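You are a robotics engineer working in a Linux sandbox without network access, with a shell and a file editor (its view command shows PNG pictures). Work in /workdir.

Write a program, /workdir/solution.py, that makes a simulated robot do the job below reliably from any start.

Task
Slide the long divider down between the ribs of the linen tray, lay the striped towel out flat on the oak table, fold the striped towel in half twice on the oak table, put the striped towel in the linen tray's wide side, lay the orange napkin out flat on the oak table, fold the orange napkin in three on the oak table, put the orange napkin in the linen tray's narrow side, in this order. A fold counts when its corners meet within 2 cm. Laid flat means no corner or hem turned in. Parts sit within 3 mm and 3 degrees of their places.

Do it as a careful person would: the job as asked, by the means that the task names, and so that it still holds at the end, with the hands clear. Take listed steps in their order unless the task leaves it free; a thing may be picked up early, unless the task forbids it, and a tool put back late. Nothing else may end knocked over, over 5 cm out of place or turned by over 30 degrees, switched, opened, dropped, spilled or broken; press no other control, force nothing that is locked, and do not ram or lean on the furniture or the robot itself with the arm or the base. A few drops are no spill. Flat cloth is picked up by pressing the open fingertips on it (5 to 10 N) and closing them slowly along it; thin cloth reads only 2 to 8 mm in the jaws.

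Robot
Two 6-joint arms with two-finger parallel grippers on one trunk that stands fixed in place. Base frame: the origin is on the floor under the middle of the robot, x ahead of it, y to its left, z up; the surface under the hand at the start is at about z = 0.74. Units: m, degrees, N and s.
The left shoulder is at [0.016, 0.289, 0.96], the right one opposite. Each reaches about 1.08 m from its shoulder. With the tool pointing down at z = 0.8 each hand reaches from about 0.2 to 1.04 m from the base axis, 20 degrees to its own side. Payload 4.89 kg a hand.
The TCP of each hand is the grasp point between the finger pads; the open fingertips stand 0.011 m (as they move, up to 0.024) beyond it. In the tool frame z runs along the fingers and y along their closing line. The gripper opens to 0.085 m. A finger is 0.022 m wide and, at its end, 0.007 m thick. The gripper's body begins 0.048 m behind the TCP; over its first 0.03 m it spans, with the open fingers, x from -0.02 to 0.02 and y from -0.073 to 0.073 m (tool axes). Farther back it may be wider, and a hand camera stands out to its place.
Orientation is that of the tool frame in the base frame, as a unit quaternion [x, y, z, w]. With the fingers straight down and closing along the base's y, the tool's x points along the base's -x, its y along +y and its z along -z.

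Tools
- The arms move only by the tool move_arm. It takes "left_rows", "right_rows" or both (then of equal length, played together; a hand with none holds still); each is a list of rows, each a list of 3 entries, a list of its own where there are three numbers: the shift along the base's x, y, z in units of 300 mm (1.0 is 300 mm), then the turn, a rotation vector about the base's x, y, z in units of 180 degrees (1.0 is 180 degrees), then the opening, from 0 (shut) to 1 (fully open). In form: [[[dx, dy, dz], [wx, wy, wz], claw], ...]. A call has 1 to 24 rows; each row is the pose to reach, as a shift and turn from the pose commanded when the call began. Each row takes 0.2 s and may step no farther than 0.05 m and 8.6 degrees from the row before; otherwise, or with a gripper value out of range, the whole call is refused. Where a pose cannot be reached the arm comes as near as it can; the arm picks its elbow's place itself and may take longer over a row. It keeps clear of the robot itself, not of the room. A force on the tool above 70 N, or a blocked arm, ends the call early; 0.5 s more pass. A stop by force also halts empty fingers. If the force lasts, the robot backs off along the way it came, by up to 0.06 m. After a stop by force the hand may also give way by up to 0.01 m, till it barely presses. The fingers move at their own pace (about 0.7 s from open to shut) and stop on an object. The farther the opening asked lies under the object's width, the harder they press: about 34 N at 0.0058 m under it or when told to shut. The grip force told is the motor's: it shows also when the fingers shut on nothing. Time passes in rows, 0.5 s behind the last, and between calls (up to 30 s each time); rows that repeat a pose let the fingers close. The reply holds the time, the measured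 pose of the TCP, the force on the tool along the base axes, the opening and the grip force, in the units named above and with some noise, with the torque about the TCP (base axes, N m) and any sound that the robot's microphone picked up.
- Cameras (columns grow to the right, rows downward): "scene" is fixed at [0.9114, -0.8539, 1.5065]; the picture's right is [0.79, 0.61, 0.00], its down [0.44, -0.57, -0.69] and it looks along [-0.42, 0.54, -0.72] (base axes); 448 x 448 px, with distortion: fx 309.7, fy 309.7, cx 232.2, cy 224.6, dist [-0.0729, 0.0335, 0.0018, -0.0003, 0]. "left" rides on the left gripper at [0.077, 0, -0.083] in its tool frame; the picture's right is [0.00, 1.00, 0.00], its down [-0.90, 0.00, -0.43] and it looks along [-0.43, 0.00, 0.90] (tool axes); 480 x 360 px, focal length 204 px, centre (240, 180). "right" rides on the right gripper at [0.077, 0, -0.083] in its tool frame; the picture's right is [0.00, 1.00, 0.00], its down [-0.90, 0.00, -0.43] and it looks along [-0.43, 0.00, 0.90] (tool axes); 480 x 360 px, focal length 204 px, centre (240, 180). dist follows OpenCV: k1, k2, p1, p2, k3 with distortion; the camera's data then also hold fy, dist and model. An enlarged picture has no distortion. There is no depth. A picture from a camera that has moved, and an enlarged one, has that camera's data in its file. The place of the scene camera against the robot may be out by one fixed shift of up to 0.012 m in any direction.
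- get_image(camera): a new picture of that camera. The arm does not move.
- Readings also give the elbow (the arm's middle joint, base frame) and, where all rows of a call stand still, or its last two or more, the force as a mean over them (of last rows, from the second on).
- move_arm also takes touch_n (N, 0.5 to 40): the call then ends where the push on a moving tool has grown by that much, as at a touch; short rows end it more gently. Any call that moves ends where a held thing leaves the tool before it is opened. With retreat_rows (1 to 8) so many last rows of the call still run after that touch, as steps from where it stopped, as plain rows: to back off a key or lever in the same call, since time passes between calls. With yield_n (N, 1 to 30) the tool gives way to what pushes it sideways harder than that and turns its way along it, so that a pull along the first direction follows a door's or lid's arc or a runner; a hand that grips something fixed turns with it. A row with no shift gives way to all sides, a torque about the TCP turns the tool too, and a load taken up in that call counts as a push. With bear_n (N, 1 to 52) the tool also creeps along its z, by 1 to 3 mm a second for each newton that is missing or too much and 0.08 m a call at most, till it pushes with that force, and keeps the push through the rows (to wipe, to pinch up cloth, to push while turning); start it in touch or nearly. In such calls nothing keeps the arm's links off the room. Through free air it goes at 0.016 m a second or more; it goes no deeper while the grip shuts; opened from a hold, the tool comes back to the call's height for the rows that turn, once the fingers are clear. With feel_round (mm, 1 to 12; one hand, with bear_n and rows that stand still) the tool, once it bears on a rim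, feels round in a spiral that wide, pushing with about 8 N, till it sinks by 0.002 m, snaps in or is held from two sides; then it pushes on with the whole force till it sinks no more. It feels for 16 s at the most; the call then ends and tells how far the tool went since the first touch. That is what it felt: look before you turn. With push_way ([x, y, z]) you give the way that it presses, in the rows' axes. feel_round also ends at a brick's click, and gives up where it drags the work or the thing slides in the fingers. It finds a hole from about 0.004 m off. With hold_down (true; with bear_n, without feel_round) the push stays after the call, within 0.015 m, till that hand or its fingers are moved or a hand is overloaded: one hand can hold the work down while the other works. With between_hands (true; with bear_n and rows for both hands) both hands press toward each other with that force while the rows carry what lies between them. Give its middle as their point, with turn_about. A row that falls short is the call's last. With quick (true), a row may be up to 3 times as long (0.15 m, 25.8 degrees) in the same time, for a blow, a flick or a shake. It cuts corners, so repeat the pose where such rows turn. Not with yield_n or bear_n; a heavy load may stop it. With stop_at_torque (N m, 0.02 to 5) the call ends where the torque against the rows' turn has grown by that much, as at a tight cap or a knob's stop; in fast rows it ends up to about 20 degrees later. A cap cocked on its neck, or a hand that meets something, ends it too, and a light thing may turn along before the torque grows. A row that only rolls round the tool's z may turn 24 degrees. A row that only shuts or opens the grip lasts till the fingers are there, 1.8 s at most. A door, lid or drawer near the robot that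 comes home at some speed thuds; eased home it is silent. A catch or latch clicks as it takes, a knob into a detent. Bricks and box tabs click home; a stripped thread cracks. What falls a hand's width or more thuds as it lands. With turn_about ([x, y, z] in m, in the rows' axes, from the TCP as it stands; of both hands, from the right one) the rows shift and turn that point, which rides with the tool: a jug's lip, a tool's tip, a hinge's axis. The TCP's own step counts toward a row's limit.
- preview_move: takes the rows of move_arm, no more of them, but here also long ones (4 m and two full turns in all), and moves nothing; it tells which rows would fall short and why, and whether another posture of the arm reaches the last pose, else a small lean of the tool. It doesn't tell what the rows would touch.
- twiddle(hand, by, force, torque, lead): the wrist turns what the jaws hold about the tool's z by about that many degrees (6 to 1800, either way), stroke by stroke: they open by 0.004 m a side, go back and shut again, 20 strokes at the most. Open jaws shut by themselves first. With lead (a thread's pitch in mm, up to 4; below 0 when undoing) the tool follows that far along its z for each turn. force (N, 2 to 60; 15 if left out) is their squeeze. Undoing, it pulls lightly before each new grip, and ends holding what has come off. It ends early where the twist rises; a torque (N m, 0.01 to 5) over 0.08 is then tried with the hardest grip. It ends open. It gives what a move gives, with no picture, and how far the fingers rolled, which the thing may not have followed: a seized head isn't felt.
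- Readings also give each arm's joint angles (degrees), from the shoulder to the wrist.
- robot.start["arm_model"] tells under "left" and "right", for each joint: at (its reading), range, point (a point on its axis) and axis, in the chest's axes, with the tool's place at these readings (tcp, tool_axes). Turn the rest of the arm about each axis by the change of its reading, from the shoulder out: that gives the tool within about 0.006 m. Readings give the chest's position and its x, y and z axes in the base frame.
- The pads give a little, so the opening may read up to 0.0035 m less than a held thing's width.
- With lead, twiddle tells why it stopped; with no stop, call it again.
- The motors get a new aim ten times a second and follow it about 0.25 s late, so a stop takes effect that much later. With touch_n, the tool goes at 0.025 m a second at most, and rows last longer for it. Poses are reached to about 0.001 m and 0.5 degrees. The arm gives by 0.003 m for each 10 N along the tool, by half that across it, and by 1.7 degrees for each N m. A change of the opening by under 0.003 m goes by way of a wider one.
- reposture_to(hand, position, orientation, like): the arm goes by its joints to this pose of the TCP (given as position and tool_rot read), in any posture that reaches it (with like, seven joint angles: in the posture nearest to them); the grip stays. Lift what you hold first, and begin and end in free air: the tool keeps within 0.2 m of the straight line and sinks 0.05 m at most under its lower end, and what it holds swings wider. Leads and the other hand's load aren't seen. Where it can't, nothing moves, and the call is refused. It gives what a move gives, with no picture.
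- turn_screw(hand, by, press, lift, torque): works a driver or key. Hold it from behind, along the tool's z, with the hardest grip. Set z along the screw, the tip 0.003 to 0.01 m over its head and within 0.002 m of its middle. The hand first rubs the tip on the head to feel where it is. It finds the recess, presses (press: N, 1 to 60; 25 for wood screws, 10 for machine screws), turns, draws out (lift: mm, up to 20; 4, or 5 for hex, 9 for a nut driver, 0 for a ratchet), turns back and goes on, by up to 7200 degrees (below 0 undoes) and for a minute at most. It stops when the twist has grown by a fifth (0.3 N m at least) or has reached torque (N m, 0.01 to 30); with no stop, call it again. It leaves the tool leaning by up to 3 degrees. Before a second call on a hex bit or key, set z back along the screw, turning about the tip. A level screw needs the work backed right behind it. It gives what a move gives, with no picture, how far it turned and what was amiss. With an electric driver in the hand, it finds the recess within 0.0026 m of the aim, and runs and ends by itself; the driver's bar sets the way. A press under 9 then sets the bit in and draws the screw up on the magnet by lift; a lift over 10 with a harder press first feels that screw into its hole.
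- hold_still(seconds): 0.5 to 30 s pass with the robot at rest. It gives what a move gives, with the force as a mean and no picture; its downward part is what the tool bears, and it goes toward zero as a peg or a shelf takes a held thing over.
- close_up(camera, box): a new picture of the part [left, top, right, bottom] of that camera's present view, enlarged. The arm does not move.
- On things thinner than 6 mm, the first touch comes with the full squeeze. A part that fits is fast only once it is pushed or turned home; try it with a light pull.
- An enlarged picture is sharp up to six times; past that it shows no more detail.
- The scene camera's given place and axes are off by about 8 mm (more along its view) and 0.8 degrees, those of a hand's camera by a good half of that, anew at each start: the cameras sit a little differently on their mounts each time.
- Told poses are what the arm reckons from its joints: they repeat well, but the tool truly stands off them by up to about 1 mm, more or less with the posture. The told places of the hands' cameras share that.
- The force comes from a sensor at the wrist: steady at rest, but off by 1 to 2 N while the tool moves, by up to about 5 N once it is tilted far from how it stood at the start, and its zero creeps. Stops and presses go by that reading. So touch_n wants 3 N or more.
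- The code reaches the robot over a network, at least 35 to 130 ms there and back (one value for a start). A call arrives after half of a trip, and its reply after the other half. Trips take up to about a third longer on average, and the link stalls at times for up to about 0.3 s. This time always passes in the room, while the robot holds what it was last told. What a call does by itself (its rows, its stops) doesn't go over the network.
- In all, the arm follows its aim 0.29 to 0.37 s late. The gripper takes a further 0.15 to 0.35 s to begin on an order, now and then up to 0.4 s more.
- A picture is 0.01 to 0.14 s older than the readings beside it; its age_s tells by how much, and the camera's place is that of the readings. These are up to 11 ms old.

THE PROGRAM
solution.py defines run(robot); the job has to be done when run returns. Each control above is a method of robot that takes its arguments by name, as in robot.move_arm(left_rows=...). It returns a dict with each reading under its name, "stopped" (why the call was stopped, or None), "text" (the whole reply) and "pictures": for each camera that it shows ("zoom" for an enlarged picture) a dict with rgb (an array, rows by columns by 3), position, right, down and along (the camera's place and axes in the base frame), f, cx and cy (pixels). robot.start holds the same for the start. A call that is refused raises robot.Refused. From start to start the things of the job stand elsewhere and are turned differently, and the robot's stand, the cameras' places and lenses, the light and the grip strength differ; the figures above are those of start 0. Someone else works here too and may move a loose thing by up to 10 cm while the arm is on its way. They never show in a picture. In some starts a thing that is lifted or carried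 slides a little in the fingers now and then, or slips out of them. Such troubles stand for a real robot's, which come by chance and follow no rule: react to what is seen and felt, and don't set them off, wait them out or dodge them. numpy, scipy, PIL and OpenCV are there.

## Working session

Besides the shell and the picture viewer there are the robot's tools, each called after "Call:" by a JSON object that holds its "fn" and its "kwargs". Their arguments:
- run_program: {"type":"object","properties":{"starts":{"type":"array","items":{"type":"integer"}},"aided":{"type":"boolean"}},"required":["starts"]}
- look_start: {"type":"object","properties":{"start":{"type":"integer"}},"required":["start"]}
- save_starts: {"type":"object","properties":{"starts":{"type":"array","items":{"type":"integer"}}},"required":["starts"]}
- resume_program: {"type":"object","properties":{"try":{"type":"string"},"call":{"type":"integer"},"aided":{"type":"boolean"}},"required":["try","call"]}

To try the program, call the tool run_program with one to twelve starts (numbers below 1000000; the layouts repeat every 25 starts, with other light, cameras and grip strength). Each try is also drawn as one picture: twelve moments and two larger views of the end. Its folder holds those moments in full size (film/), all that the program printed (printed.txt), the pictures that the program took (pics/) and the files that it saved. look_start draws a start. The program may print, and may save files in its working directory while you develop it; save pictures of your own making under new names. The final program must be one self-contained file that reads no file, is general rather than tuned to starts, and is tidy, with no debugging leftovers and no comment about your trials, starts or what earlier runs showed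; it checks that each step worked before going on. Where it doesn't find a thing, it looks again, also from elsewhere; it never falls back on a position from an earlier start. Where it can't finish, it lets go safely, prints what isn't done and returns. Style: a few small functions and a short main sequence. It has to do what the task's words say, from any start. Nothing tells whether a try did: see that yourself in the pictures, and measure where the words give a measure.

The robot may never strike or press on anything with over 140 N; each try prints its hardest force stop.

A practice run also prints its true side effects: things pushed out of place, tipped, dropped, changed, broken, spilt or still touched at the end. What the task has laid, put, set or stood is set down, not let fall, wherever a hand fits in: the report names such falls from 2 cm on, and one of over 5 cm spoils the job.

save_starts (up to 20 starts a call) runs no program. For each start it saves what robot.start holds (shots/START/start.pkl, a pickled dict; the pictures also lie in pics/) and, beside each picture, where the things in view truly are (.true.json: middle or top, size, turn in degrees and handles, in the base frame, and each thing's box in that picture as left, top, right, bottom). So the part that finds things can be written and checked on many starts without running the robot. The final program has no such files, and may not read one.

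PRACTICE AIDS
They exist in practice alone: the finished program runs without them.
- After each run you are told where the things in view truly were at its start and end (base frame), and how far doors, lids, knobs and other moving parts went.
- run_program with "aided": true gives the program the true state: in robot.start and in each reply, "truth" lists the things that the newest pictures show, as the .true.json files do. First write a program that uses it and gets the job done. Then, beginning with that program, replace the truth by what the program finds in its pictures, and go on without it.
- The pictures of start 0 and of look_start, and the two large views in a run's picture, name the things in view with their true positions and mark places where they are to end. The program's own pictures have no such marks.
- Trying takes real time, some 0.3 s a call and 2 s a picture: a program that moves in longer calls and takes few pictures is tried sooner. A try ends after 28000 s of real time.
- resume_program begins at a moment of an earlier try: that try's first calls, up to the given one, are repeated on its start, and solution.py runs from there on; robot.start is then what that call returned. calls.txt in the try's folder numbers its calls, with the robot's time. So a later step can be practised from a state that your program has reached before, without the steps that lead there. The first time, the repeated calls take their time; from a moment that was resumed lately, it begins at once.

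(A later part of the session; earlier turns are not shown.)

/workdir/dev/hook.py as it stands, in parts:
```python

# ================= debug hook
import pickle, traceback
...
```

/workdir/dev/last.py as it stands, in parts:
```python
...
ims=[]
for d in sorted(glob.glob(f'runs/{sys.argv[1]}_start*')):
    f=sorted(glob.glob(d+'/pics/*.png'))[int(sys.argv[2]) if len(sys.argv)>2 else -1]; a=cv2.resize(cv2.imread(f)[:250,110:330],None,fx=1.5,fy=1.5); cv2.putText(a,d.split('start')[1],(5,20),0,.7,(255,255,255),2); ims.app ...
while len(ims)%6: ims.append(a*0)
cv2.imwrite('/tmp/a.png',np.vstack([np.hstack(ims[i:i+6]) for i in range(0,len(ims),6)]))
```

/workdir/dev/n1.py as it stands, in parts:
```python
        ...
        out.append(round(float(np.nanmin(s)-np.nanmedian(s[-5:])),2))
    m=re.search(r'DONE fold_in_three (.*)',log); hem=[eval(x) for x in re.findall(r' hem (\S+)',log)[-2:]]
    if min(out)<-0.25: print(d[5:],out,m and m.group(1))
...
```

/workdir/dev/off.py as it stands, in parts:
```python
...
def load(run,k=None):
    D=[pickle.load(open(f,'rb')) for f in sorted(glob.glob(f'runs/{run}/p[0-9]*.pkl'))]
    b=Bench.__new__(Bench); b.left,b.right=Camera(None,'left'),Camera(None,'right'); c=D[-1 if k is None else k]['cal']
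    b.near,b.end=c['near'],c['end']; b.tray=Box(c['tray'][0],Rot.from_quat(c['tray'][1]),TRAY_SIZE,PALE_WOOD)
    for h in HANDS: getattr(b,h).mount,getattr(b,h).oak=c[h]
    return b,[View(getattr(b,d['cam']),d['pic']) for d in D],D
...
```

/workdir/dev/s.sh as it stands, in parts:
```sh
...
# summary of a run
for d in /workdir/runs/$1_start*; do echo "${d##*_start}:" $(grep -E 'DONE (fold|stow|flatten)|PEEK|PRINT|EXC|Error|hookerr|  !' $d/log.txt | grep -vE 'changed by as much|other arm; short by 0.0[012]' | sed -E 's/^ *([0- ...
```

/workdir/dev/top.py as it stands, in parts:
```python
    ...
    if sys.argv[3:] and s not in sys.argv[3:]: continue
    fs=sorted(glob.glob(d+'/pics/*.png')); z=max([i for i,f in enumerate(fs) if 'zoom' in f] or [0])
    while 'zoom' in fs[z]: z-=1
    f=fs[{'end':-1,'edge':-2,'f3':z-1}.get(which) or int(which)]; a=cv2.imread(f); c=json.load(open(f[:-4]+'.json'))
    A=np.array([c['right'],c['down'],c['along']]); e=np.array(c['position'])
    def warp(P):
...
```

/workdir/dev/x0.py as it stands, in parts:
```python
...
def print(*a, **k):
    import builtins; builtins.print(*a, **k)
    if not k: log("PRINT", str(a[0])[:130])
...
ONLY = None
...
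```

View /tmp/f3.png

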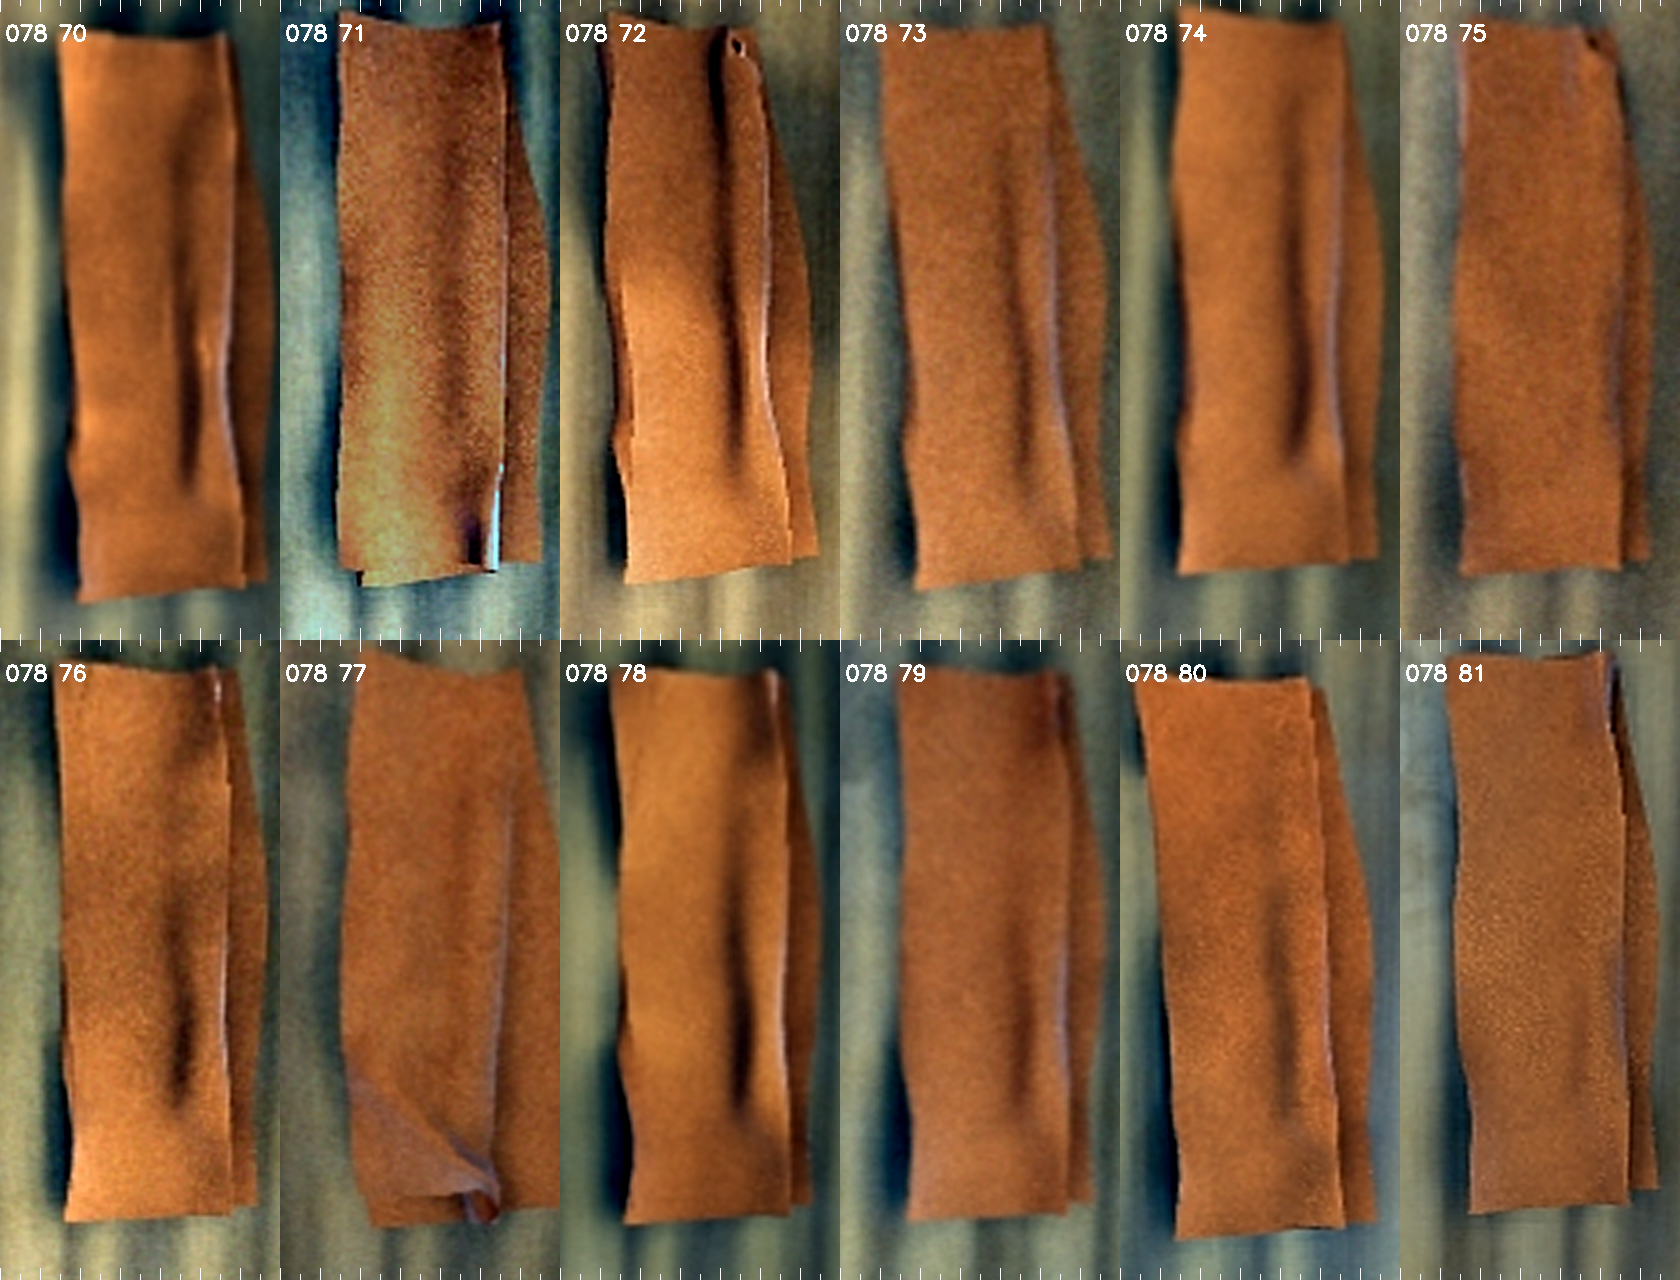

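View /tmp/edge.png

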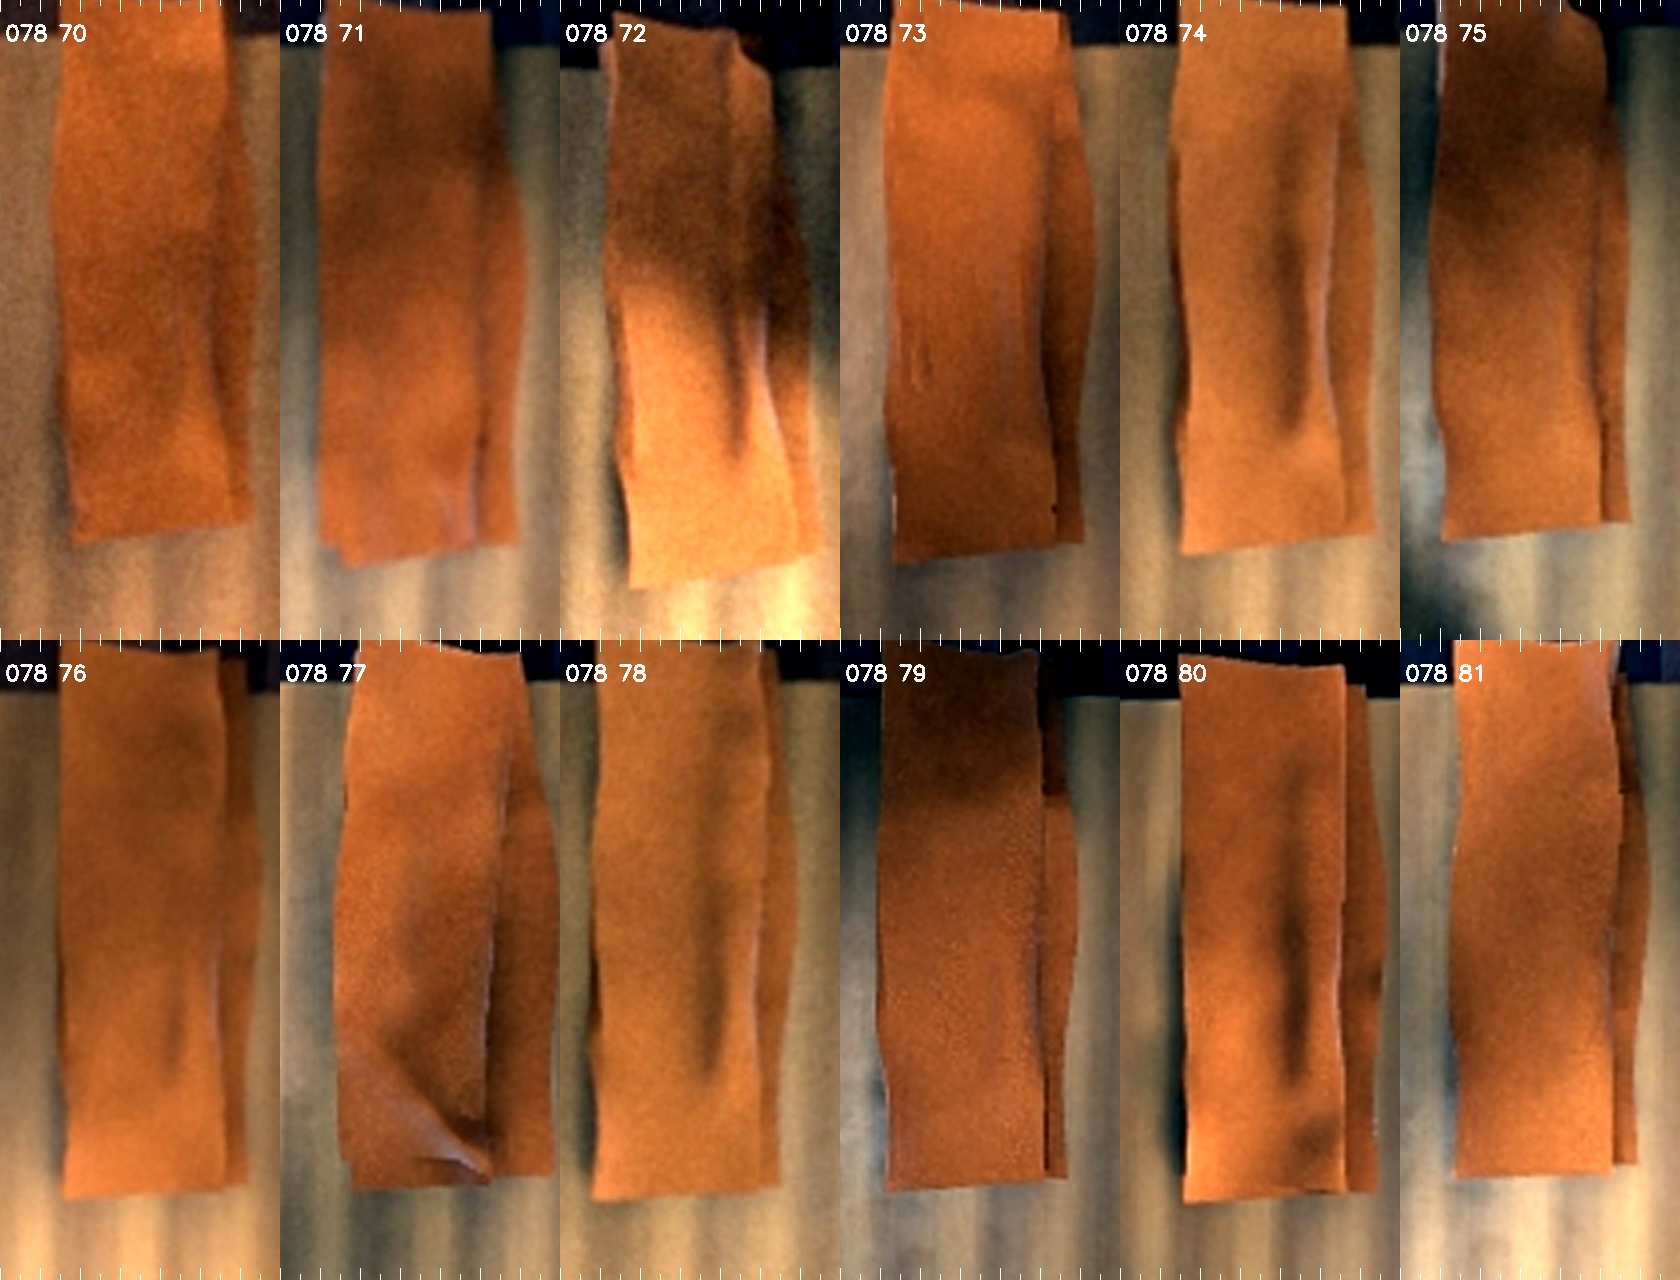

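```bash
cd /workdir; for r in 068 069 070 072 073 074 075 076 077; do for d in runs/${r}_start*; do [ -f $d/log.txt ] && echo "${d#runs/}" $(grep -E 'DONE (fold_in_three|stow) H|PEEK (grip|over|held) stow [0-9]+ [HD]' $d/log.txt | tail -5 | sed -E 's/^ *[0-9]+ //; s/DONE fold_in_three/F3/; s/DONE stow/END/; s/PEEK //; s/ stow [0-9]+//; s/ x\[.*//' | tr '\n' ' '); done; done | grep F3 | grep END | cut -c1-190; cat dev/x0.py; cat dev/n2.py
```

```text
068_start30 F3 H[76,95]lat[4,10]in[12,8,-2,0] grip H[75,94]lat[9,8] over D[73,77] held H[72,97]lat[-2,17] END H[74,97]lat[2,16]in[10,2,1,3]
068_start33 F3 H[80,92]lat[7,10]in[-4,-13,1,3] grip H[78,93]lat[9,10] over D[80,85] held H[79,76]lat[0,13] END H[81,76]lat[5,11]in[3,11,3,1]
068_start36 F3 H[81,100]lat[3,9]in[6,6,-1,2] grip H[77,101]lat[5,10] over D[76,87] held H[76,101]lat[-4,14] END H[76,101]lat[0,13]in[11,4,-3,1]
068_start4 F3 H[77,92]lat[6,10]in[5,3,-1,2] grip H[75,91]lat[11,9] over D[74,93] held H[74,103]lat[6,14] END H[75,103]lat[2,13]in[9,3,-2,1]
068_start41 F3 H[83,103]lat[2,6]in[3,3,1,0] grip H[78,104]lat[0,8] over D[80,91] held H[83,102]lat[-2,9] END H[83,102]lat[1,9]in[4,0,0,1]
068_start42 F3 H[83,99]lat[2,10]in[4,2,1,2] grip H[66,97]lat[1,12] over D[77,83] held H[77,84]lat[-5,14] END H[78,83]lat[3,14]in[3,7,0,4]
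068_start43 F3 H[87,87]lat[3,8]in[6,5,0,0] grip H[87,83]lat[8,12] over D[89,72] held H[86,68]lat[-4,13] END H[94,68]lat[3,12]in[4,21,14,-3]
068_start47 F3 H[79,104]lat[7,12]in[7,4,-2,0] grip H[71,103]lat[5,13] over D[77,87] held H[75,85]lat[-3,14] END H[76,85]lat[5,13]in[6,6,-1,2]
068_start48 F3 H[80,97]lat[3,7]in[5,4,1,1] grip H[76,97]lat[5,7] over D[79,84] held H[77,82]lat[-1,9] END H[79,83]lat[2,9]in[6,8,-2,-1]
068_start49 F3 H[86,92]lat[4,10]in[3,4,2,2] grip H[82,92]lat[2,12] over D[88,74] held H[87,76]lat[-1,11] END H[91,77]lat[0,10]in[4,12,0,-1]
069_start25 F3 H[79,93]lat[3,10]in[4,6,2,2] grip H[77,92]lat[6,10] over D[76,86] held H[75,101]lat[1,16] END H[76,101]lat[2,14]in[5,2,-1,3]
069_start30 F3 H[85,95]lat[7,9]in[6,5,0,1] grip H[84,94]lat[5,11] over D[86,79] held H[84,78]lat[-3,11] END H[86,78]lat[2,9]in[1,8,0,1]
069_start33 F3 H[77,107]lat[13,38]in[8,-16,2,2] grip H[73,107]lat[17,27] over D[75,81] held H[72,84]lat[4,16] END H[77,84]lat[7,15]in[6,1,2,3]
069_start36 F3 H[87,89]lat[1,8]in[2,5,-1,1] grip H[75,86]lat[2,11] over D[82,77] held H[83,76]lat[-4,9] END H[85,76]lat[-1,9]in[1,12,2,3]
069_start39 F3 H[86,86]lat[-3,4]in[3,6,3,1] grip H[71,87]lat[1,7] over D[80,74] held H[81,69]lat[-10,6] END H[84,69]lat[-2,7]in[1,21,12,2]
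069_start41 F3 H[86,90]lat[1,2]in[3,5,1,0] grip H[80,89]lat[-1,5] over D[80,75] held H[81,75]lat[0,4] END H[86,75]lat[-1,4]in[-2,11,7,2]
069_start42 F3 H[74,88]lat[4,8]in[8,5,0,5] grip H[68,87]lat[11,8] over D[65,97] held H[64,106]lat[6,17] END H[68,106]lat[7,17]in[12,-1,-1,13]
069_start43 F3 H[76,89]lat[6,11]in[7,6,1,4] grip H[71,87]lat[16,10] over D[71,92] held H[66,101]lat[-5,17] END H[73,102]lat[7,16]in[10,4,-4,2]
069_start47 F3 H[85,90]lat[3,8]in[5,9,-1,-1] grip H[83,90]lat[2,8] over D[85,77] held H[86,82]lat[0,10] END H[87,82]lat[1,8]in[3,6,-2,0]
069_start48 F3 H[87,82]lat[-3,4]in[3,7,0,1] grip H[83,82]lat[-2,6] over D[85,71] held H[87,70]lat[-7,8] END H[94,70]lat[-3,6]in[4,18,8,1]
069_start49 F3 H[80,88]lat[1,8]in[2,6,1,6] grip H[76,88]lat[5,7] over D[76,85] held H[74,75]lat[-6,12] END H[78,75]lat[1,12]in[4,14,3,3]
072_start26 F3 H[78,88]lat[4,8]in[4,2,4,3] grip H[76,87]lat[7,8] END H[76,78]lat[4,10]in[7,8,0,3]
072_start28 F3 H[85,91]lat[3,7]in[3,6,0,0] grip H[71,89]lat[2,11] END H[80,37]lat[-1,7]in[0,21,45,9]
072_start31 F3 H[82,92]lat[7,7]in[5,6,-1,-1] grip H[78,91]lat[5,9] END H[81,68]lat[4,10]in[4,20,14,-1]
072_start33 F3 H[76,79]lat[1,7]in[7,-15,0,1] grip H[74,80]lat[9,6] END H[75,69]lat[0,9]in[5,17,14,9]
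072_start34 F3 H[75,90]lat[6,9]in[8,1,2,-1] grip H[76,90]lat[9,9] END H[81,69]lat[1,11]in[2,23,11,2]
072_start37 F3 H[73,101]lat[10,12]in[9,2,0,7] grip H[63,99]lat[13,14] END H[69,105]lat[9,19]in[14,1,-4,6]
072_start38 F3 H[82,96]lat[1,6]in[5,3,1,-2] grip H[77,95]lat[7,7] END H[81,70]lat[-1,4]in[1,18,12,4]
072_start42 F3 H[77,91]lat[1,6]in[3,5,1,8] grip H[69,91]lat[5,10] END H[73,102]lat[4,13]in[8,2,-1,11]
072_start43 F3 H[76,98]lat[7,10]in[8,4,0,3] grip H[70,98]lat[13,11] END H[72,105]lat[8,17]in[11,1,-3,5]
072_start46 F3 H[75,94]lat[8,7]in[8,2,3,6] grip H[68,94]lat[13,7] END H[71,106]lat[10,15]in[13,-1,-2,5]
072_start52 F3 H[82,94]lat[2,7]in[2,2,2,2] grip H[67,92]lat[-1,11] END H[78,69]lat[2,8]in[4,23,14,6]
076_start50 F3 H[85,91]lat[5,12]in[5,6,0,1] grip H[86,91]lat[7,12] over D[89,83] held H[89,77]lat[-1,14] END H[92,77]lat[4,13]in[2,9,2,2]
076_start52 F3 H[87,101]lat[0,4]in[3,2,1,3] grip H[80,102]lat[2,4] over D[86,80] held H[85,83]lat[-1,0] END H[89,83]lat[-3,1]in[7,10,-3,-2]
076_start54 F3 H[87,90]lat[3,8]in[4,5,0,0] grip H[84,88]lat[1,9] over D[84,82] held H[85,98]lat[0,12] END H[86,98]lat[1,11]in[5,5,-3,-1]
076_start55 F3 H[83,92]lat[2,3]in[3,6,-2,2] grip H[75,90]lat[7,4] over D[75,88] held H[75,79]lat[-3,8] END H[79,79]lat[2,8]in[1,8,1,6]
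076_start57 F3 H[92,90]lat[-3,2]in[2,3,0,2] grip H[101,78]lat[-1,7] over D[110,55] held H[111,66]lat[-2,8] END H[111,66]lat[-4,8]in[-2,18,20,2]
076_start59 F3 H[80,96]lat[4,8]in[2,4,1,3] grip H[77,97]lat[10,9] over D[79,83] held H[77,82]lat[0,14] END H[83,82]lat[2,12]in[7,8,0,0]
076_start61 F3 H[91,70]lat[-9,8]in[0,15,3,4] grip H[88,70]lat[11,7] over D[92,51] held H[91,54]lat[-13,5] END H[93,54]lat[-8,4]in[2,30,17,2]
076_start62 F3 H[85,97]lat[1,3]in[4,2,2,4] grip H[74,93]lat[-1,7] over D[81,77] held H[82,88]lat[-5,10] END H[86,88]lat[1,8]in[2,6,-2,2]
076_start63 F3 H[81,110]lat[8,13]in[5,-2,1,2] grip H[74,110]lat[13,14] over D[74,97] held H[73,107]lat[5,20] END H[77,107]lat[6,19]in[3,-3,2,6]
076_start64 F3 H[94,79]lat[-7,-3]in[3,9,4,3] grip H[93,79]lat[-2,-1] over D[93,71] held H[96,72]lat[-3,2] END H[101,72]lat[-2,2]in[1,19,9,0]
076_start65 F3 H[82,87]lat[1,3]in[0,4,2,5] grip H[73,87]lat[4,4] over D[76,68] held H[74,71]lat[-6,6] END H[81,71]lat[0,5]in[1,17,11,6]
076_start66 F3 H[95,85]lat[-2,2]in[3,6,1,2] grip H[94,84]lat[-3,3] over D[97,62] held H[97,71]lat[-7,3] END H[100,71]lat[-3,3]in[0,16,11,2]
077_start29 F3 H[74,91]lat[8,11]in[7,1,2,10] grip H[67,90]lat[13,11] over D[67,93] held H[65,87]lat[5,14] END H[70,87]lat[6,13]in[10,5,-2,6]
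077_start33 F3 H[82,93]lat[8,10]in[-1,-14,0,0] grip H[82,93]lat[5,11] over D[86,81] held H[85,81]lat[-3,12] END H[85,81]lat[3,11]in[6,6,0,1]
077_start54 F3 H[82,86]lat[-2,7]in[3,7,0,3] grip H[77,87]lat[5,8] over D[77,84] held H[77,78]lat[1,8] END H[81,78]lat[0,7]in[2,10,-1,1]
077_start61 F3 H[67,94]lat[10,11]in[13,2,2,15] grip H[58,93]lat[10,12] over D[60,92] held H[58,103]lat[0,18] END H[63,104]lat[8,16]in[16,0,-1,15]
077_start63 F3 H[79,90]lat[8,7]in[5,5,4,3] grip H[76,91]lat[13,8] over D[76,89] held H[74,76]lat[2,12] END H[79,77]lat[6,11]in[4,7,4,3]
077_start64 F3 H[76,88]lat[5,11]in[6,8,2,6] grip H[69,88]lat[12,10] over D[69,98] held H[67,103]lat[7,16] END H[73,103]lat[5,16]in[10,2,-2,7]
077_start65 F3 H[74,94]lat[7,8]in[8,3,3,7] grip H[68,94]lat[12,7] over D[66,99] held H[64,106]lat[5,13] END H[70,106]lat[6,13]in[9,-1,-3,11]
077_start67 F3 H[85,90]lat[-1,9]in[1,7,1,4] grip H[70,89]lat[4,13] over D[81,70] held H[79,70]lat[-5,11] END H[82,70]lat[-1,11]in[-1,15,5,3]
077_start69 F3 H[81,89]lat[5,7]in[4,3,2,3] grip H[83,88]lat[8,7] over D[83,80] held H[81,75]lat[4,11] END H[88,75]lat[2,10]in[2,12,4,2]
def own(c): return np.array(KNOWN[c.name]["own_corners"])
def _f(r, b, c, *a):
    if c.name not in KNOWN: return log("see", len(REC) - 1, c.name[0], mm(c.misfit(0, 0)))
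    T = np.array(KNOWN[c.name]["corners"]); d = c.corners[:, :2] - T[length(T[None, :, :2] - c.corners[:, None, :2]).argmin(1), :2]; o = own(c)
    log("see", len(REC) - 1, traceback.extract_stack()[-4].name, c.name[0], mm(middle(*c.corners)[:2] - b.place(0)[:2]), "sides", mm(c.misfit(0, 0)), "own", mm(length(o - np.roll(o, 1, 0))), "open", KNOWN[c.name]["lies_open"], "top", mm(KNOWN[c.name]["top_z"] - TABLE), "err", mm(length(d)))
wrap("find", _f)
def score(c, stage, seen=False):
    if c.name not in KNOWN: return ""
    o = own(c); T = np.array(KNOWN[c.name]["corners"])
    if c.name[0] == "o":
        v = level(o[3] - o[2]); u = np.cross(v, UP)
        if np.ptp(o[:, 2]) > 0.06: return "D" + mm([length(o[3] - o[0]), length(o[2] - o[1])])
        s = "H" + mm([(o[3] - o[0]) @ u, (o[2] - o[1]) @ u]) + "lat" + mm([(o[0] - o[3]) @ v, (o[1] - o[2]) @ v])
        if seen:
            w = c.spots @ v; A, Z = (c.spots[abs(w - e) < 0.012] @ u for e in (w.max() - 0.018, w.min() + 0.018))
            s += "in" + mm([o[0] @ u - A.min(), o[1] @ u - Z.min(), Z.max() - o[2] @ u, A.max() - o[3] @ u])
        return s
    if not seen and stage == "stow": return "D" + mm(length(o - np.median(o, 0)))
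    if stage == "fold_lengthwise":
        v = level(o[0] - o[3]); u = np.cross(v, UP); return "E" + mm([[(o[i] - o[j]) @ u, (o[i] - o[j]) @ v] for i, j in ((1, 0), (2, 3))])
    u = level(np.subtract(*c.ends(-Y if stage == "fold_across" else X))); v = np.cross(UP, u)
    return "E" + mm([[(o[i] - o[3]) @ u, (o[i] - o[3]) @ v] for i in range(3)]) + "max" + mm(length(o[:, None, :2] - o[None, :, :2]).max())
def _a(r, b, step, *things):
    n = step.__name__; extra = ""
    if n.startswith("fold") or n == "stow": extra = score(things[0], n, True)
    if n == "stow" and things[0].name in KNOWN:
        T = b.tray.rot.inv().apply(np.array(KNOWN[things[0].name]["corners"]) - b.tray.point(Y * things[1])); extra += " x" + mm([T[:, 0].min(), T[:, 0].max()]) + "y" + mm([T[:, 1].min(), T[:, 1].max()]) + "top" + mm(KNOWN[things[0].name]["top_z"] - TABLE)
    if n == "flatten" and things[0].name in KNOWN: extra = KNOWN[things[0].name]["lies_open"]
    log("DONE", n, extra)
_sv = survey; survey.__name__ = "survey"
wrap("attempt", _a)
wrap("pinch", lambda r, b, *a: log("pinch", mm([b.arms.width(h) for h in HANDS], 1)))
wrap("take_by_end", lambda r, b, c, *o: log("bite", mm(b.arms.width("left"), 1), "over", mm(c.side(Y)[:2, 1] - b.end), c.name in KNOWN and mm(np.sort(np.array(KNOWN[c.name]["corners"])[:, 1])[2:] - KNOWN["oak table"]["top"][1] - 0.6)))
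wrap("hem_corner", lambda r, b, cam, p, c: log("hem", mm((r[0] - p)[:2]), c.name in KNOWN and mm((r[0] - own(c)[3 if cam.hand == "left" else 2])[:2]) + " flap" + mm(own(c)[:2, 2] - TABLE), "" if r[1] else "PRINT uneven"))
_run = run
def print(*a, **k):
    import builtins; builtins.print(*a, **k)
    if not k: log("PRINT", str(a[0])[:130])
run = guarded(lambda robot: _run(Spy(robot)))
_lg = let_go
def peek(tag):
    fr = [f for f in traceback.extract_stack() if f.name.startswith("fold") or f.name == "stow"][-1].name
    B[0].arms.robot.get_image(camera="left"); log("PEEK", tag, fr, len(REC) - 1, score(CUR[0], fr))
def let_go(*a, **k):
    _lg(*a, **k)
def VAR(): return B[0].end > 0.7
ONLY = None
_at = attempt
def attempt(b, step, *things):
    if ONLY and things and (things[0].name[0] if step.__name__ != "push_back" else "s") != ONLY(): return
    return _at(b, step, *things)
CUR = [None]
_fi = find
def find(b, c, *a): CUR[0] = c; return _fi(b, c, *a)
DROP = []
_pu = pick_up_divider
def pick_up_divider(b):
    d = _pu(b)
    if DROP and DROP.pop():
        rng = np.random.default_rng(int(b.tray.centre[0] * 1e5)); t = rng.uniform(0.15, 1); seat = at(b.tray.point(Y * SLOT), 0.085)
        d = carry(b.arms, d, (at(d.centre, 0.09), d.rot))
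        carry(b.arms, d, (d.centre + (seat - d.centre) * t, turn(UP, heading(d.rot.apply(X)) * (1 - t)) * turn(X, rng.choice([-12, 12])))); b.arms.shift(["left"], 0, 0.02, hold=3); log("PRINT drop at %.2f" % t); raise Again("test drop")
    return d
exec(open('dev/off.py').read())
import re
nap=Cloth("orange napkin", orange, 0.277, 0.268)
def tip(v):
    a=v.axes; return v.place-0.077*unit(-0.9*a[1]-0.43*a[2])+0.107*unit(-0.43*a[1]+0.9*a[2])
def own(d): return np.array([x for x in d['truth'] if x['name'][:2]=='or'][0]['own_corners'])
I=lambda a:' '.join('%4d'%round(1000*x) for x in np.ravel(a))
for r in sys.argv[1:]:
  for d in sorted(glob.glob(f'runs/{r}_start*')):
    b,V,D=load(d[5:]); log=open(d+'/log.txt').read(); P=re.findall(r'(\d+) pinch (\S+)',log)
    for k,x in enumerate(D):
        if ('corner_near' in x['who'] or 'hem_corner' in x['who']) and x['cam']=='left':
            o=own(D[k-2]); o2=own(x); row=[]
            for j,(n,f,s) in enumerate(((0,3,1),(1,2,-1))):
                v=V[k-2+j]; t=at(tip(v)); u=level(o[f]-o[n]); w=np.cross(UP,u)*s; sp=outline(b,v,nap)[0]-t
                row+=[(t-o[n])@u,(o[n]-t)@w,(sp[abs(sp@u)<0.02]@w).max()]
            pw=[p for t,p in P if abs(int(t)-x['t'])<6][0]
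            print(d[5:].replace('start','').ljust(6),'L',I(row[:3]),'R',I(row[3:]),'len',I(length(o[[3,2]]-o[[0,1]])),'shear',I((o[[0,1]]-o[[3,2]])[:,1]),pw,'hem',I((o2-o)[[3,2],:2]+[.054,.003]),'flap',I(o2[:2,2]-TABLE))
```

```bash
cd /workdir; for r in $(seq -w 50 77); do f=$(ls -d runs/0${r}_* | head -1); n=$(ls -d runs/0${r}_* | wc -l); echo "=== $f ($n)"; python3 - "$f/solution.py" <<'E'
import sys,re
s=open(sys.argv[1]).read(); known=set((open('/workdir/dev/x0.py').read()+open('/workdir/dev/hook.py').read()).split('\n'))
if 'debug hook' in s:
    L=[l for l in s[s.index('debug hook'):].split('\n')[1:] if l not in known and re.search('sweep|variant|for .* in |ONLY',l) and not re.search('log\(|mm\(',l)]
    print('\n'.join(l[:210] for l in L[:7]))
E
done
```

```text
=== runs/050_start0 (6)

=== runs/051_start0 (8)

=== runs/052_start0 (10)

=== runs/053_start0 (8)

=== runs/054_start10 (12)
ONLY = lambda: "s" if B[0].near < 0.215 else "o"
=== runs/055_start26 (12)

=== runs/056_start31 (1)
=== runs/057_start31 (1)
=== runs/058_start44 (1)
=== runs/059_start26 (1)
=== runs/060_start26 (4)
ONLY = lambda: "s" if B[0].end > 0.695 else "o"
    for t in ((0, 0), (0.0015, 0), (0.003, 0), (0.005, 0), (0.003, 6), (0.003, -8), (0.003, 0)):
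        S.append(np.vstack([a.robot.get_image(camera=h)["pictures"][h]["rgb"][120:290, 140:340] for h in HANDS]))
        l, r = (a.pose(h)[0] for h in HANDS); v = level(l - r); M = np.array([np.cross(v, UP), v, UP]); o = own(CUR[0])
=== runs/061_start26 (4)
ONLY = lambda: "s"
    for gap, pitch, inw in C:
        w = [a.width(h) for h in HANDS]
        S.append(((gap, pitch, inw), np.vstack([a.robot.close_up(camera=h, box=[200, 150, 280, 230])["pictures"]["zoom"]["rgb"] for h in HANDS]))); a.robot.get_image(camera="left")
    cv2.imwrite("snap.png", np.hstack([cv2.resize(s, (96, 192), interpolation=cv2.INTER_AREA) for _, s in sorted(S, key=lambda s: s[0])])[..., ::-1]); raise Failed("x")
=== runs/062_start26 (12)

=== runs/063_start1 (1)
=== runs/064_start26 (12)
ONLY = lambda: 'o'
=== runs/065_start26 (6)
ONLY = lambda: 'o'
    arms.go(over(grips, 0.025, gap), hold=3); free = {h: wrench(arms, h) for h in grips}
    for a in (0.5, -0.5, 0):
        arms.go({h: (A[h][0], A[h][1] * turn(X, a)) for h in grips}, hold=3); show(a)
=== runs/066_start26 (8)
ONLY = lambda: 'o'
    for n in range(6):
        F = [arms.push(h) for h in HANDS]
=== runs/067_start26 (12)
ONLY = lambda: 'o'
    for n in range(4):
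        F = [arms.push(h) for h in HANDS]
=== runs/068_start25 (12)

=== runs/069_start25 (12)

=== runs/070_start28 (12)

=== runs/071_start50 (12)
=== runs/072_start26 (12)
ONLY = lambda: "o"
    arms.go({h: (arms.aim[h][0] + level(away) * 0.02 + UP * 0.09, righted * arms.aim[h][1]) for h in hands})
    sweep(arms, edge, -Y, (0.02, 0.05, 15), (0.05, 0.09, roll - 20), (0.08, 0.16, roll - 15), (0.1, drop + 0.1, roll - 10), step=0.025)
    def sw(*st, **o): arms.go(*(reach("left", at(end + along * a + across * y, h), rolled(turn(UP, t).apply(along), r), 0.3) for a, h, r, t, y in st), **o)
    for n, (t, y) in enumerate(plan):
=== runs/073_start52 (1)
=== runs/074_start29 (1)
    for h in HANDS: b.arms.aim[h] = (*b.arms.pose(h), 0.0 if b.arms.width(h) < 0.01 else b.arms.width(h))
    P = {h: arms.pose(h) for h in HANDS}; centre = middle(P["left"][0], P["right"][0]); line = heading(P["left"][0] - P["right"][0]); ahead = way(line - 90)
        return {h: (at(to + spin.apply(p - centre - level(p - centre) * slack), height), turn(way(new_line), roll - 15) * spin * rot * turn(Y, tilt)) for h, (p, rot) in P.items()}
        for c in (b.left, b.right): c.look()
=== runs/075_start29 (1)
    for h in hands:
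    for h in HANDS: b.arms.aim[h] = (*b.arms.pose(h), 0.0 if b.arms.width(h) < 0.01 else b.arms.width(h))
    P = {h: arms.pose(h) for h in HANDS}; centre = middle(P["left"][0], P["right"][0]); line = heading(P["left"][0] - P["right"][0]); ahead = way(line - 90)
        return {h: (at(to + spin.apply(p - centre - level(p - centre) * slack), height), turn(way(new_line), roll - 15) * spin * rot * turn(Y, tilt)) for h, (p, rot) in P.items()}
        for c in (b.left, b.right): c.look()
=== runs/076_start50 (12)
    for h in hands:
=== runs/077_start29 (12)

<stdin>:4: SyntaxWarning: invalid escape sequence '\('
<stdin>:4: SyntaxWarning: invalid escape sequence '\('
<stdin>:4: SyntaxWarning: invalid escape sequence '\('
<stdin>:4: SyntaxWarning: invalid escape sequence '\('
<stdin>:4: SyntaxWarning: invalid escape sequence '\('
<stdin>:4: SyntaxWarning: invalid escape sequence '\('
<stdin>:4: SyntaxWarning: invalid escape sequence '\('
<stdin>:4: SyntaxWarning: invalid escape sequence '\('
<stdin>:4: SyntaxWarning: invalid escape sequence '\('
<stdin>:4: SyntaxWarning: invalid escape sequence '\('
<stdin>:4: SyntaxWarning: invalid escape sequence '\('
<stdin>:4: SyntaxWarning: invalid escape sequence '\('
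<stdin>:4: SyntaxWarning: invalid escape sequence '\('
<stdin>:4: SyntaxWarning: invalid escape sequence '\('
<stdin>:4: SyntaxWarning: invalid escape sequence '\('
<stdin>:4: SyntaxWarning: invalid escape sequence '\('
<stdin>:4: SyntaxWarning: invalid escape sequence '\('
<stdin>:4: SyntaxWarning: invalid escape sequence '\('
<stdin>:4: SyntaxWarning: invalid escape sequence '\('
<stdin>:4: SyntaxWarning: invalid escape sequence '\('
<stdin>:4: SyntaxWarning: invalid escape sequence '\('
<stdin>:4: SyntaxWarning: invalid escape sequence '\('
<stdin>:4: SyntaxWarning: invalid escape sequence '\('
<stdin>:4: SyntaxWarning: invalid escape sequence '\('
<stdin>:4: SyntaxWarning: invalid escape sequence '\('
<stdin>:4: SyntaxWarning: invalid escape sequence '\('
<stdin>:4: SyntaxWarning: invalid escape sequence '\('
<stdin>:4: SyntaxWarning: invalid escape sequence '\('
```

```bash
cd /workdir; grep -n -A28 'ONLY = lambda: "o"' runs/072_start26/solution.py | cut -c1-230; for d in runs/072_start{26,31,34,37,38,42,52}; do echo ${d##*start} $(grep -E 'PEEK' $d/log.txt | sed -E 's/^ *[0-9]+ PEEK//; s/ stow [0-9]+//; s/lat\[[^]]*\]//' | tr '\n' ' '); done
```

```text
1194:ONLY = lambda: "o"
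1195-_at2 = attempt
1196-def attempt(b, step, *things):
1197-    if step.__name__ != "insert_divider": return _at2(b, step, *things)
1198-def let_go(arms, hands, away):
1199-    across = arms.aim[hands[0]][1].apply(Y); two = len(hands) == 2
1200-    if two: peek("a")
1201-    arms.shift(hands, across * np.sign(across[2]) * 0.012, 0.028, rows=3, hold=2)
1202-    if two: peek("b"); B[0].right.look()
1203-    arms.shift(hands, away + UP * 0.008, step=0.013)
1204-    if two: peek("c"); B[0].right.look()
1205-    righted = turn(np.cross(UP, level(away)), -15)
1206-    arms.go({h: (arms.aim[h][0] + level(away) * 0.02 + UP * 0.09, righted * arms.aim[h][1]) for h in hands})
1207-    if two: peek("d"); B[0].right.look()
1208-def stow(bench, cloth, side, width, overhang, aside, thickness, roll):
1209-    arms, tray = bench.arms, refind_tray(bench)
1210-    edge, overhang = take_by_end(bench, cloth, overhang, aside, thickness)
1211-    end, along, drop = at(tray.point([-0.1, side + aside * 0.6, 0])), tray.rot.apply(X), cloth.extent(Y) - overhang
1212-    peek("grip"); across = np.cross(UP, along)
1213-    sweep(arms, edge, -Y, (0.02, 0.05, 15), (0.05, 0.09, roll - 20), (0.08, 0.16, roll - 15), (0.1, drop + 0.1, roll - 10), step=0.025)
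1214-    def sw(*st, **o): arms.go(*(reach("left", at(end + along * a + across * y, h), rolled(turn(UP, t).apply(along), r), 0.3) for a, h, r, t, y in st), **o)
1215-    plan = [(0, 0), (0, 0), (15, 0), (-15, 0), (0, 0.02), (0, -0.02), (0, 0), (-15, 0), (15, 0), (0, 0)]
1216-    for n, (t, y) in enumerate(plan):
1217-        if n: sw((0.04, 0.05, roll + 10, 0, 0), (drop - 0.053, drop - 0.018, roll, 0, 0), step=0.025)
1218-        sw((drop + 0.052, drop + 0.1, roll, t, 0), step=0.03, hold=6)
1219-        bench.left.look(); D = score(cloth, "")
1220-        sw((drop + 0.052, drop + 0.022, roll, t, 0), (drop - 0.053, drop - 0.018, roll, t, y), (0.04, 0.05, roll + 10, 0, y / 2), (0.015, 0.026, 28, 0, 0), (0, 0.024, 28, 0, 0), step=0.02)
1221-        spots = outline(bench, bench.right.look(end + along * (drop - 0.03), [-0.05, 0.02, 0.3], -125), cloth)[0]
1222-        u, v = (spots - end) @ along, (spots - end) @ across
26 a fold_in_three 39 H[77,87] b fold_in_three 40 H[78,88] c fold_in_three 42 H[78,88] d fold_in_three 44 H[78,88] grip H[76,87]
31 a fold_in_three 39 H[81,92] b fold_in_three 40 H[82,92] c fold_in_three 42 H[82,92] d fold_in_three 44 H[82,92] grip H[78,91]
34 a fold_in_three 39 H[73,88] b fold_in_three 40 H[74,91] c fold_in_three 42 H[75,90] d fold_in_three 44 H[75,90] grip H[76,90]
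37 a fold_in_three 39 H[73,101] b fold_in_three 40 H[73,101] c fold_in_three 42 H[73,101] d fold_in_three 44 H[73,101] grip H[63,99]
38 a fold_in_three 39 H[82,95] b fold_in_three 40 H[83,96] c fold_in_three 42 H[82,96] d fold_in_three 44 H[82,96] grip H[77,95]
42 a fold_in_three 39 H[81,89] b fold_in_three 40 H[80,91] c fold_in_three 42 H[77,91] d fold_in_three 44 H[77,91] grip H[69,91]
52 a fold_in_three 39 H[82,91] b fold_in_three 40 H[82,94] c fold_in_three 42 H[82,94] d fold_in_three 44 H[82,94] grip H[67,92]
```

```bash
cd /workdir; sed -n 1222,1232p runs/072_start26/solution.py | cut -c1-250;  for d in runs/072_start*; do echo ${d##*start} $(grep -A30 'PEEK grip' $d/log.txt | grep -E 'D\[' | sed -E 's/^ *[0-9]+ //; s/lat\[.*//' | tr '\n' '|'); done
```

```text
        u, v = (spots - end) @ along, (spots - end) @ across
        log("EXP", n, t, mm(y), len(REC) - 1, D, score(cloth, ""), "w", mm([np.ptp(v[abs(u - u.max() + k) < 0.012]) for k in (0.018, 0.04, 0.08)]), "len", mm(u.max()), "top", mm(KNOWN[cloth.name]["top_z"] - TABLE))
        bench.watch()
    let_go(arms, ["left"], -along * (overhang + 0.008))
    find(bench, cloth, at(tray.point(Y * side)))
26 EXP 0 0 0 56 D[77,84] H[75,82]|EXP 1 0 0 59 D[75,85] H[74,82]|EXP 2 15 0 62 D[75,86] H[73,79]|EXP 3 -15 0 65 D[76,89] H[73,85]|EXP 4 0 20 68 D[75,88] H[74,82]|EXP 5 0 -20 71 D[76,88] H[73,83]|EXP 6 0 0 74 D[75,89] H[74,81]|EXP 7 -15 0 77 D[77,88] H[73,85]|EXP 8 15 0 80 D[76,88] H[74,79]|EXP 9 0 0 83 D[76,88] H[74,78]|
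28 EXP 0 0 0 56 D[78,79] H[77,72]|EXP 1 0 0 59 D[79,73] H[77,70]|EXP 2 15 0 62 D[78,73] H[76,66]|EXP 3 -15 0 65 D[79,69] H[75,62]|EXP 4 0 20 68 D[78,59] H[78,60]|EXP 5 0 -20 71 D[79,61] H[76,61]|EXP 6 0 0 74 D[79,64] H[76,62]|EXP 7 -15 0 77 D[79,68] H[77,46]|EXP 8 15 0 80 D[80,55] H[77,46]|EXP 9 0 0 83 D[81,60] H[76,38]|
29
31 EXP 0 0 0 56 D[80,79] H[77,72]|EXP 1 0 0 59 D[78,73] H[77,71]|EXP 2 15 0 62 D[79,76] H[74,67]|EXP 3 -15 0 65 D[79,77] H[77,70]|EXP 4 0 20 68 D[81,75] H[77,68]|EXP 5 0 -20 71 D[82,75] H[78,69]|EXP 6 0 0 74 D[82,76] H[77,68]|EXP 7 -15 0 77 D[83,74] H[78,70]|EXP 8 15 0 80 D[82,77] H[76,66]|EXP 9 0 0 83 D[82,76] H[79,68]|
33 EXP 0 0 0 56 D[73,77] H[72,76]|EXP 1 0 0 59 D[72,73] H[72,71]|EXP 2 15 0 62 D[72,73] H[71,68]|EXP 3 -15 0 65 D[72,73] H[71,74]|EXP 4 0 20 68 D[73,74] H[71,70]|EXP 5 0 -20 71 D[72,75] H[71,73]|EXP 6 0 0 74 D[71,75] H[71,70]|EXP 7 -15 0 77 D[71,75] H[71,73]|EXP 8 15 0 80 D[70,77] H[71,68]|EXP 9 0 0 83 D[72,74] H[71,69]|
34 EXP 0 0 0 56 D[77,79] H[75,75]|EXP 1 0 0 59 D[77,79] H[75,73]|EXP 2 15 0 62 D[76,80] H[75,69]|EXP 3 -15 0 65 D[76,77] H[74,71]|EXP 4 0 20 68 D[76,81] H[74,70]|EXP 5 0 -20 71 D[76,80] H[75,71]|EXP 6 0 0 74 D[77,81] H[74,70]|EXP 7 -15 0 77 D[76,80] H[74,72]|EXP 8 15 0 80 D[76,80] H[75,67]|EXP 9 0 0 83 D[77,79] H[75,69]|
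37 EXP 0 0 0 56 D[63,106] H[61,108]|EXP 1 0 0 59 D[63,109] H[62,108]|EXP 2 15 0 62 D[63,110] H[61,105]|EXP 3 -15 0 65 D[64,109] H[62,108]|EXP 4 0 20 68 D[63,110] H[61,106]|EXP 5 0 -20 71 D[62,109] H[62,106]|EXP 6 0 0 74 D[63,109] H[62,106]|EXP 7 -15 0 77 D[63,109] H[61,107]|EXP 8 15 0 80 D[63,110] H[61,104]|EXP 9 0 0 83 D[63,109] H[61,104]|
38 EXP 0 0 0 56 D[78,80] H[77,75]|EXP 1 0 0 59 D[78,77] H[76,73]|EXP 2 15 0 62 D[78,82] H[77,70]|EXP 3 -15 0 65 D[78,82] H[77,72]|EXP 4 0 20 68 D[77,81] H[76,71]|EXP 5 0 -20 71 D[78,80] H[77,71]|EXP 6 0 0 74 D[77,78] H[76,70]|EXP 7 -15 0 77 D[78,78] H[76,71]|EXP 8 15 0 80 D[77,79] H[76,69]|EXP 9 0 0 83 D[77,77] H[76,70]|
42 EXP 0 0 0 56 D[69,93] H[68,91]|EXP 1 0 0 59 D[70,92] H[68,90]|EXP 2 15 0 62 D[69,94] H[68,86]|EXP 3 -15 0 65 D[70,93] H[68,99]|EXP 4 0 20 68 D[70,96] H[68,91]|EXP 5 0 -20 71 D[69,96] H[68,99]|EXP 6 0 0 74 D[70,93] H[69,101]|EXP 7 -15 0 77 D[69,97] H[68,103]|EXP 8 15 0 80 D[69,100] H[68,101]|EXP 9 0 0 83 D[70,99] H[69,101]|
43 EXP 0 0 0 56 D[70,99] H[69,105]|EXP 1 0 0 59 D[69,103] H[69,105]|EXP 2 15 0 62 D[69,103] H[69,101]|EXP 3 -15 0 65 D[69,105] H[68,105]|EXP 4 0 20 68 D[69,105] H[68,105]|EXP 5 0 -20 71 D[69,106] H[69,106]|EXP 6 0 0 74 D[69,106] H[69,105]|EXP 7 -15 0 77 D[69,105] H[69,105]|EXP 8 15 0 80 D[69,104] H[69,103]|EXP 9 0 0 83 D[70,106] H[69,103]|
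46 EXP 0 0 0 56 D[69,103] H[66,109]|EXP 1 0 0 59 D[68,106] H[65,108]|EXP 2 15 0 62 D[67,108] H[65,105]|EXP 3 -15 0 65 D[68,109] H[66,108]|EXP 4 0 20 68 D[68,110] H[65,105]|EXP 5 0 -20 71 D[68,110] H[66,105]|EXP 6 0 0 74 D[68,109] H[66,106]|EXP 7 -15 0 77 D[67,111] H[66,108]|EXP 8 15 0 80 D[66,110] H[65,102]|EXP 9 0 0 83 D[67,108] H[66,105]|
52 EXP 0 0 0 56 D[79,80] H[77,75]|EXP 1 0 0 59 D[80,77] H[77,73]|EXP 2 15 0 62 D[78,77] H[76,70]|EXP 3 -15 0 65 D[80,78] H[77,71]|EXP 4 0 20 68 D[80,78] H[77,70]|EXP 5 0 -20 71 D[80,77] H[77,69]|EXP 6 0 0 74 D[80,77] H[78,69]|EXP 7 -15 0 77 D[79,77] H[77,69]|EXP 8 15 0 80 D[79,78] H[77,67]|EXP 9 0 0 83 D[79,77] H[77,69]|
```

```bash
cd /workdir; cat > dev/lift.py <<'E'
# python3 dev/lift.py RUN hand starts.. : the pictures taken with the napkin's ridge lifted
import sys,glob,cv2,json,numpy as np
ims=[]; hand=sys.argv[2]
for d in sorted(glob.glob(f'runs/{sys.argv[1]}_start*')):
    s=d.split('start')[1]
    if sys.argv[3:] and s not in sys.argv[3:]: continue
    fs=sorted(glob.glob(d+'/pics/*.png')); C=[json.load(open(f[:-4]+'.json')) for f in fs]
    for i in range(3,len(fs)):
        if all(C[j]['position'][2]<0.99 for j in range(i-3,i+1)) and 'right' in fs[i]:
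            f=fs[i-(hand=='left')]; a=cv2.imread(f)[:300,40:440].copy(); cv2.putText(a,s+' '+f.split('/')[-1][:3],(5,20),0,.7,(255,255,255),2); ims.append(a)
while len(ims)%5: ims.append(a*0)
cv2.imwrite('/tmp/a.png',np.vstack([np.hstack(ims[i:i+5]) for i in range(0,len(ims),5)]))
E
python3 dev/lift.py 078 right
```

```text
(no output)
```

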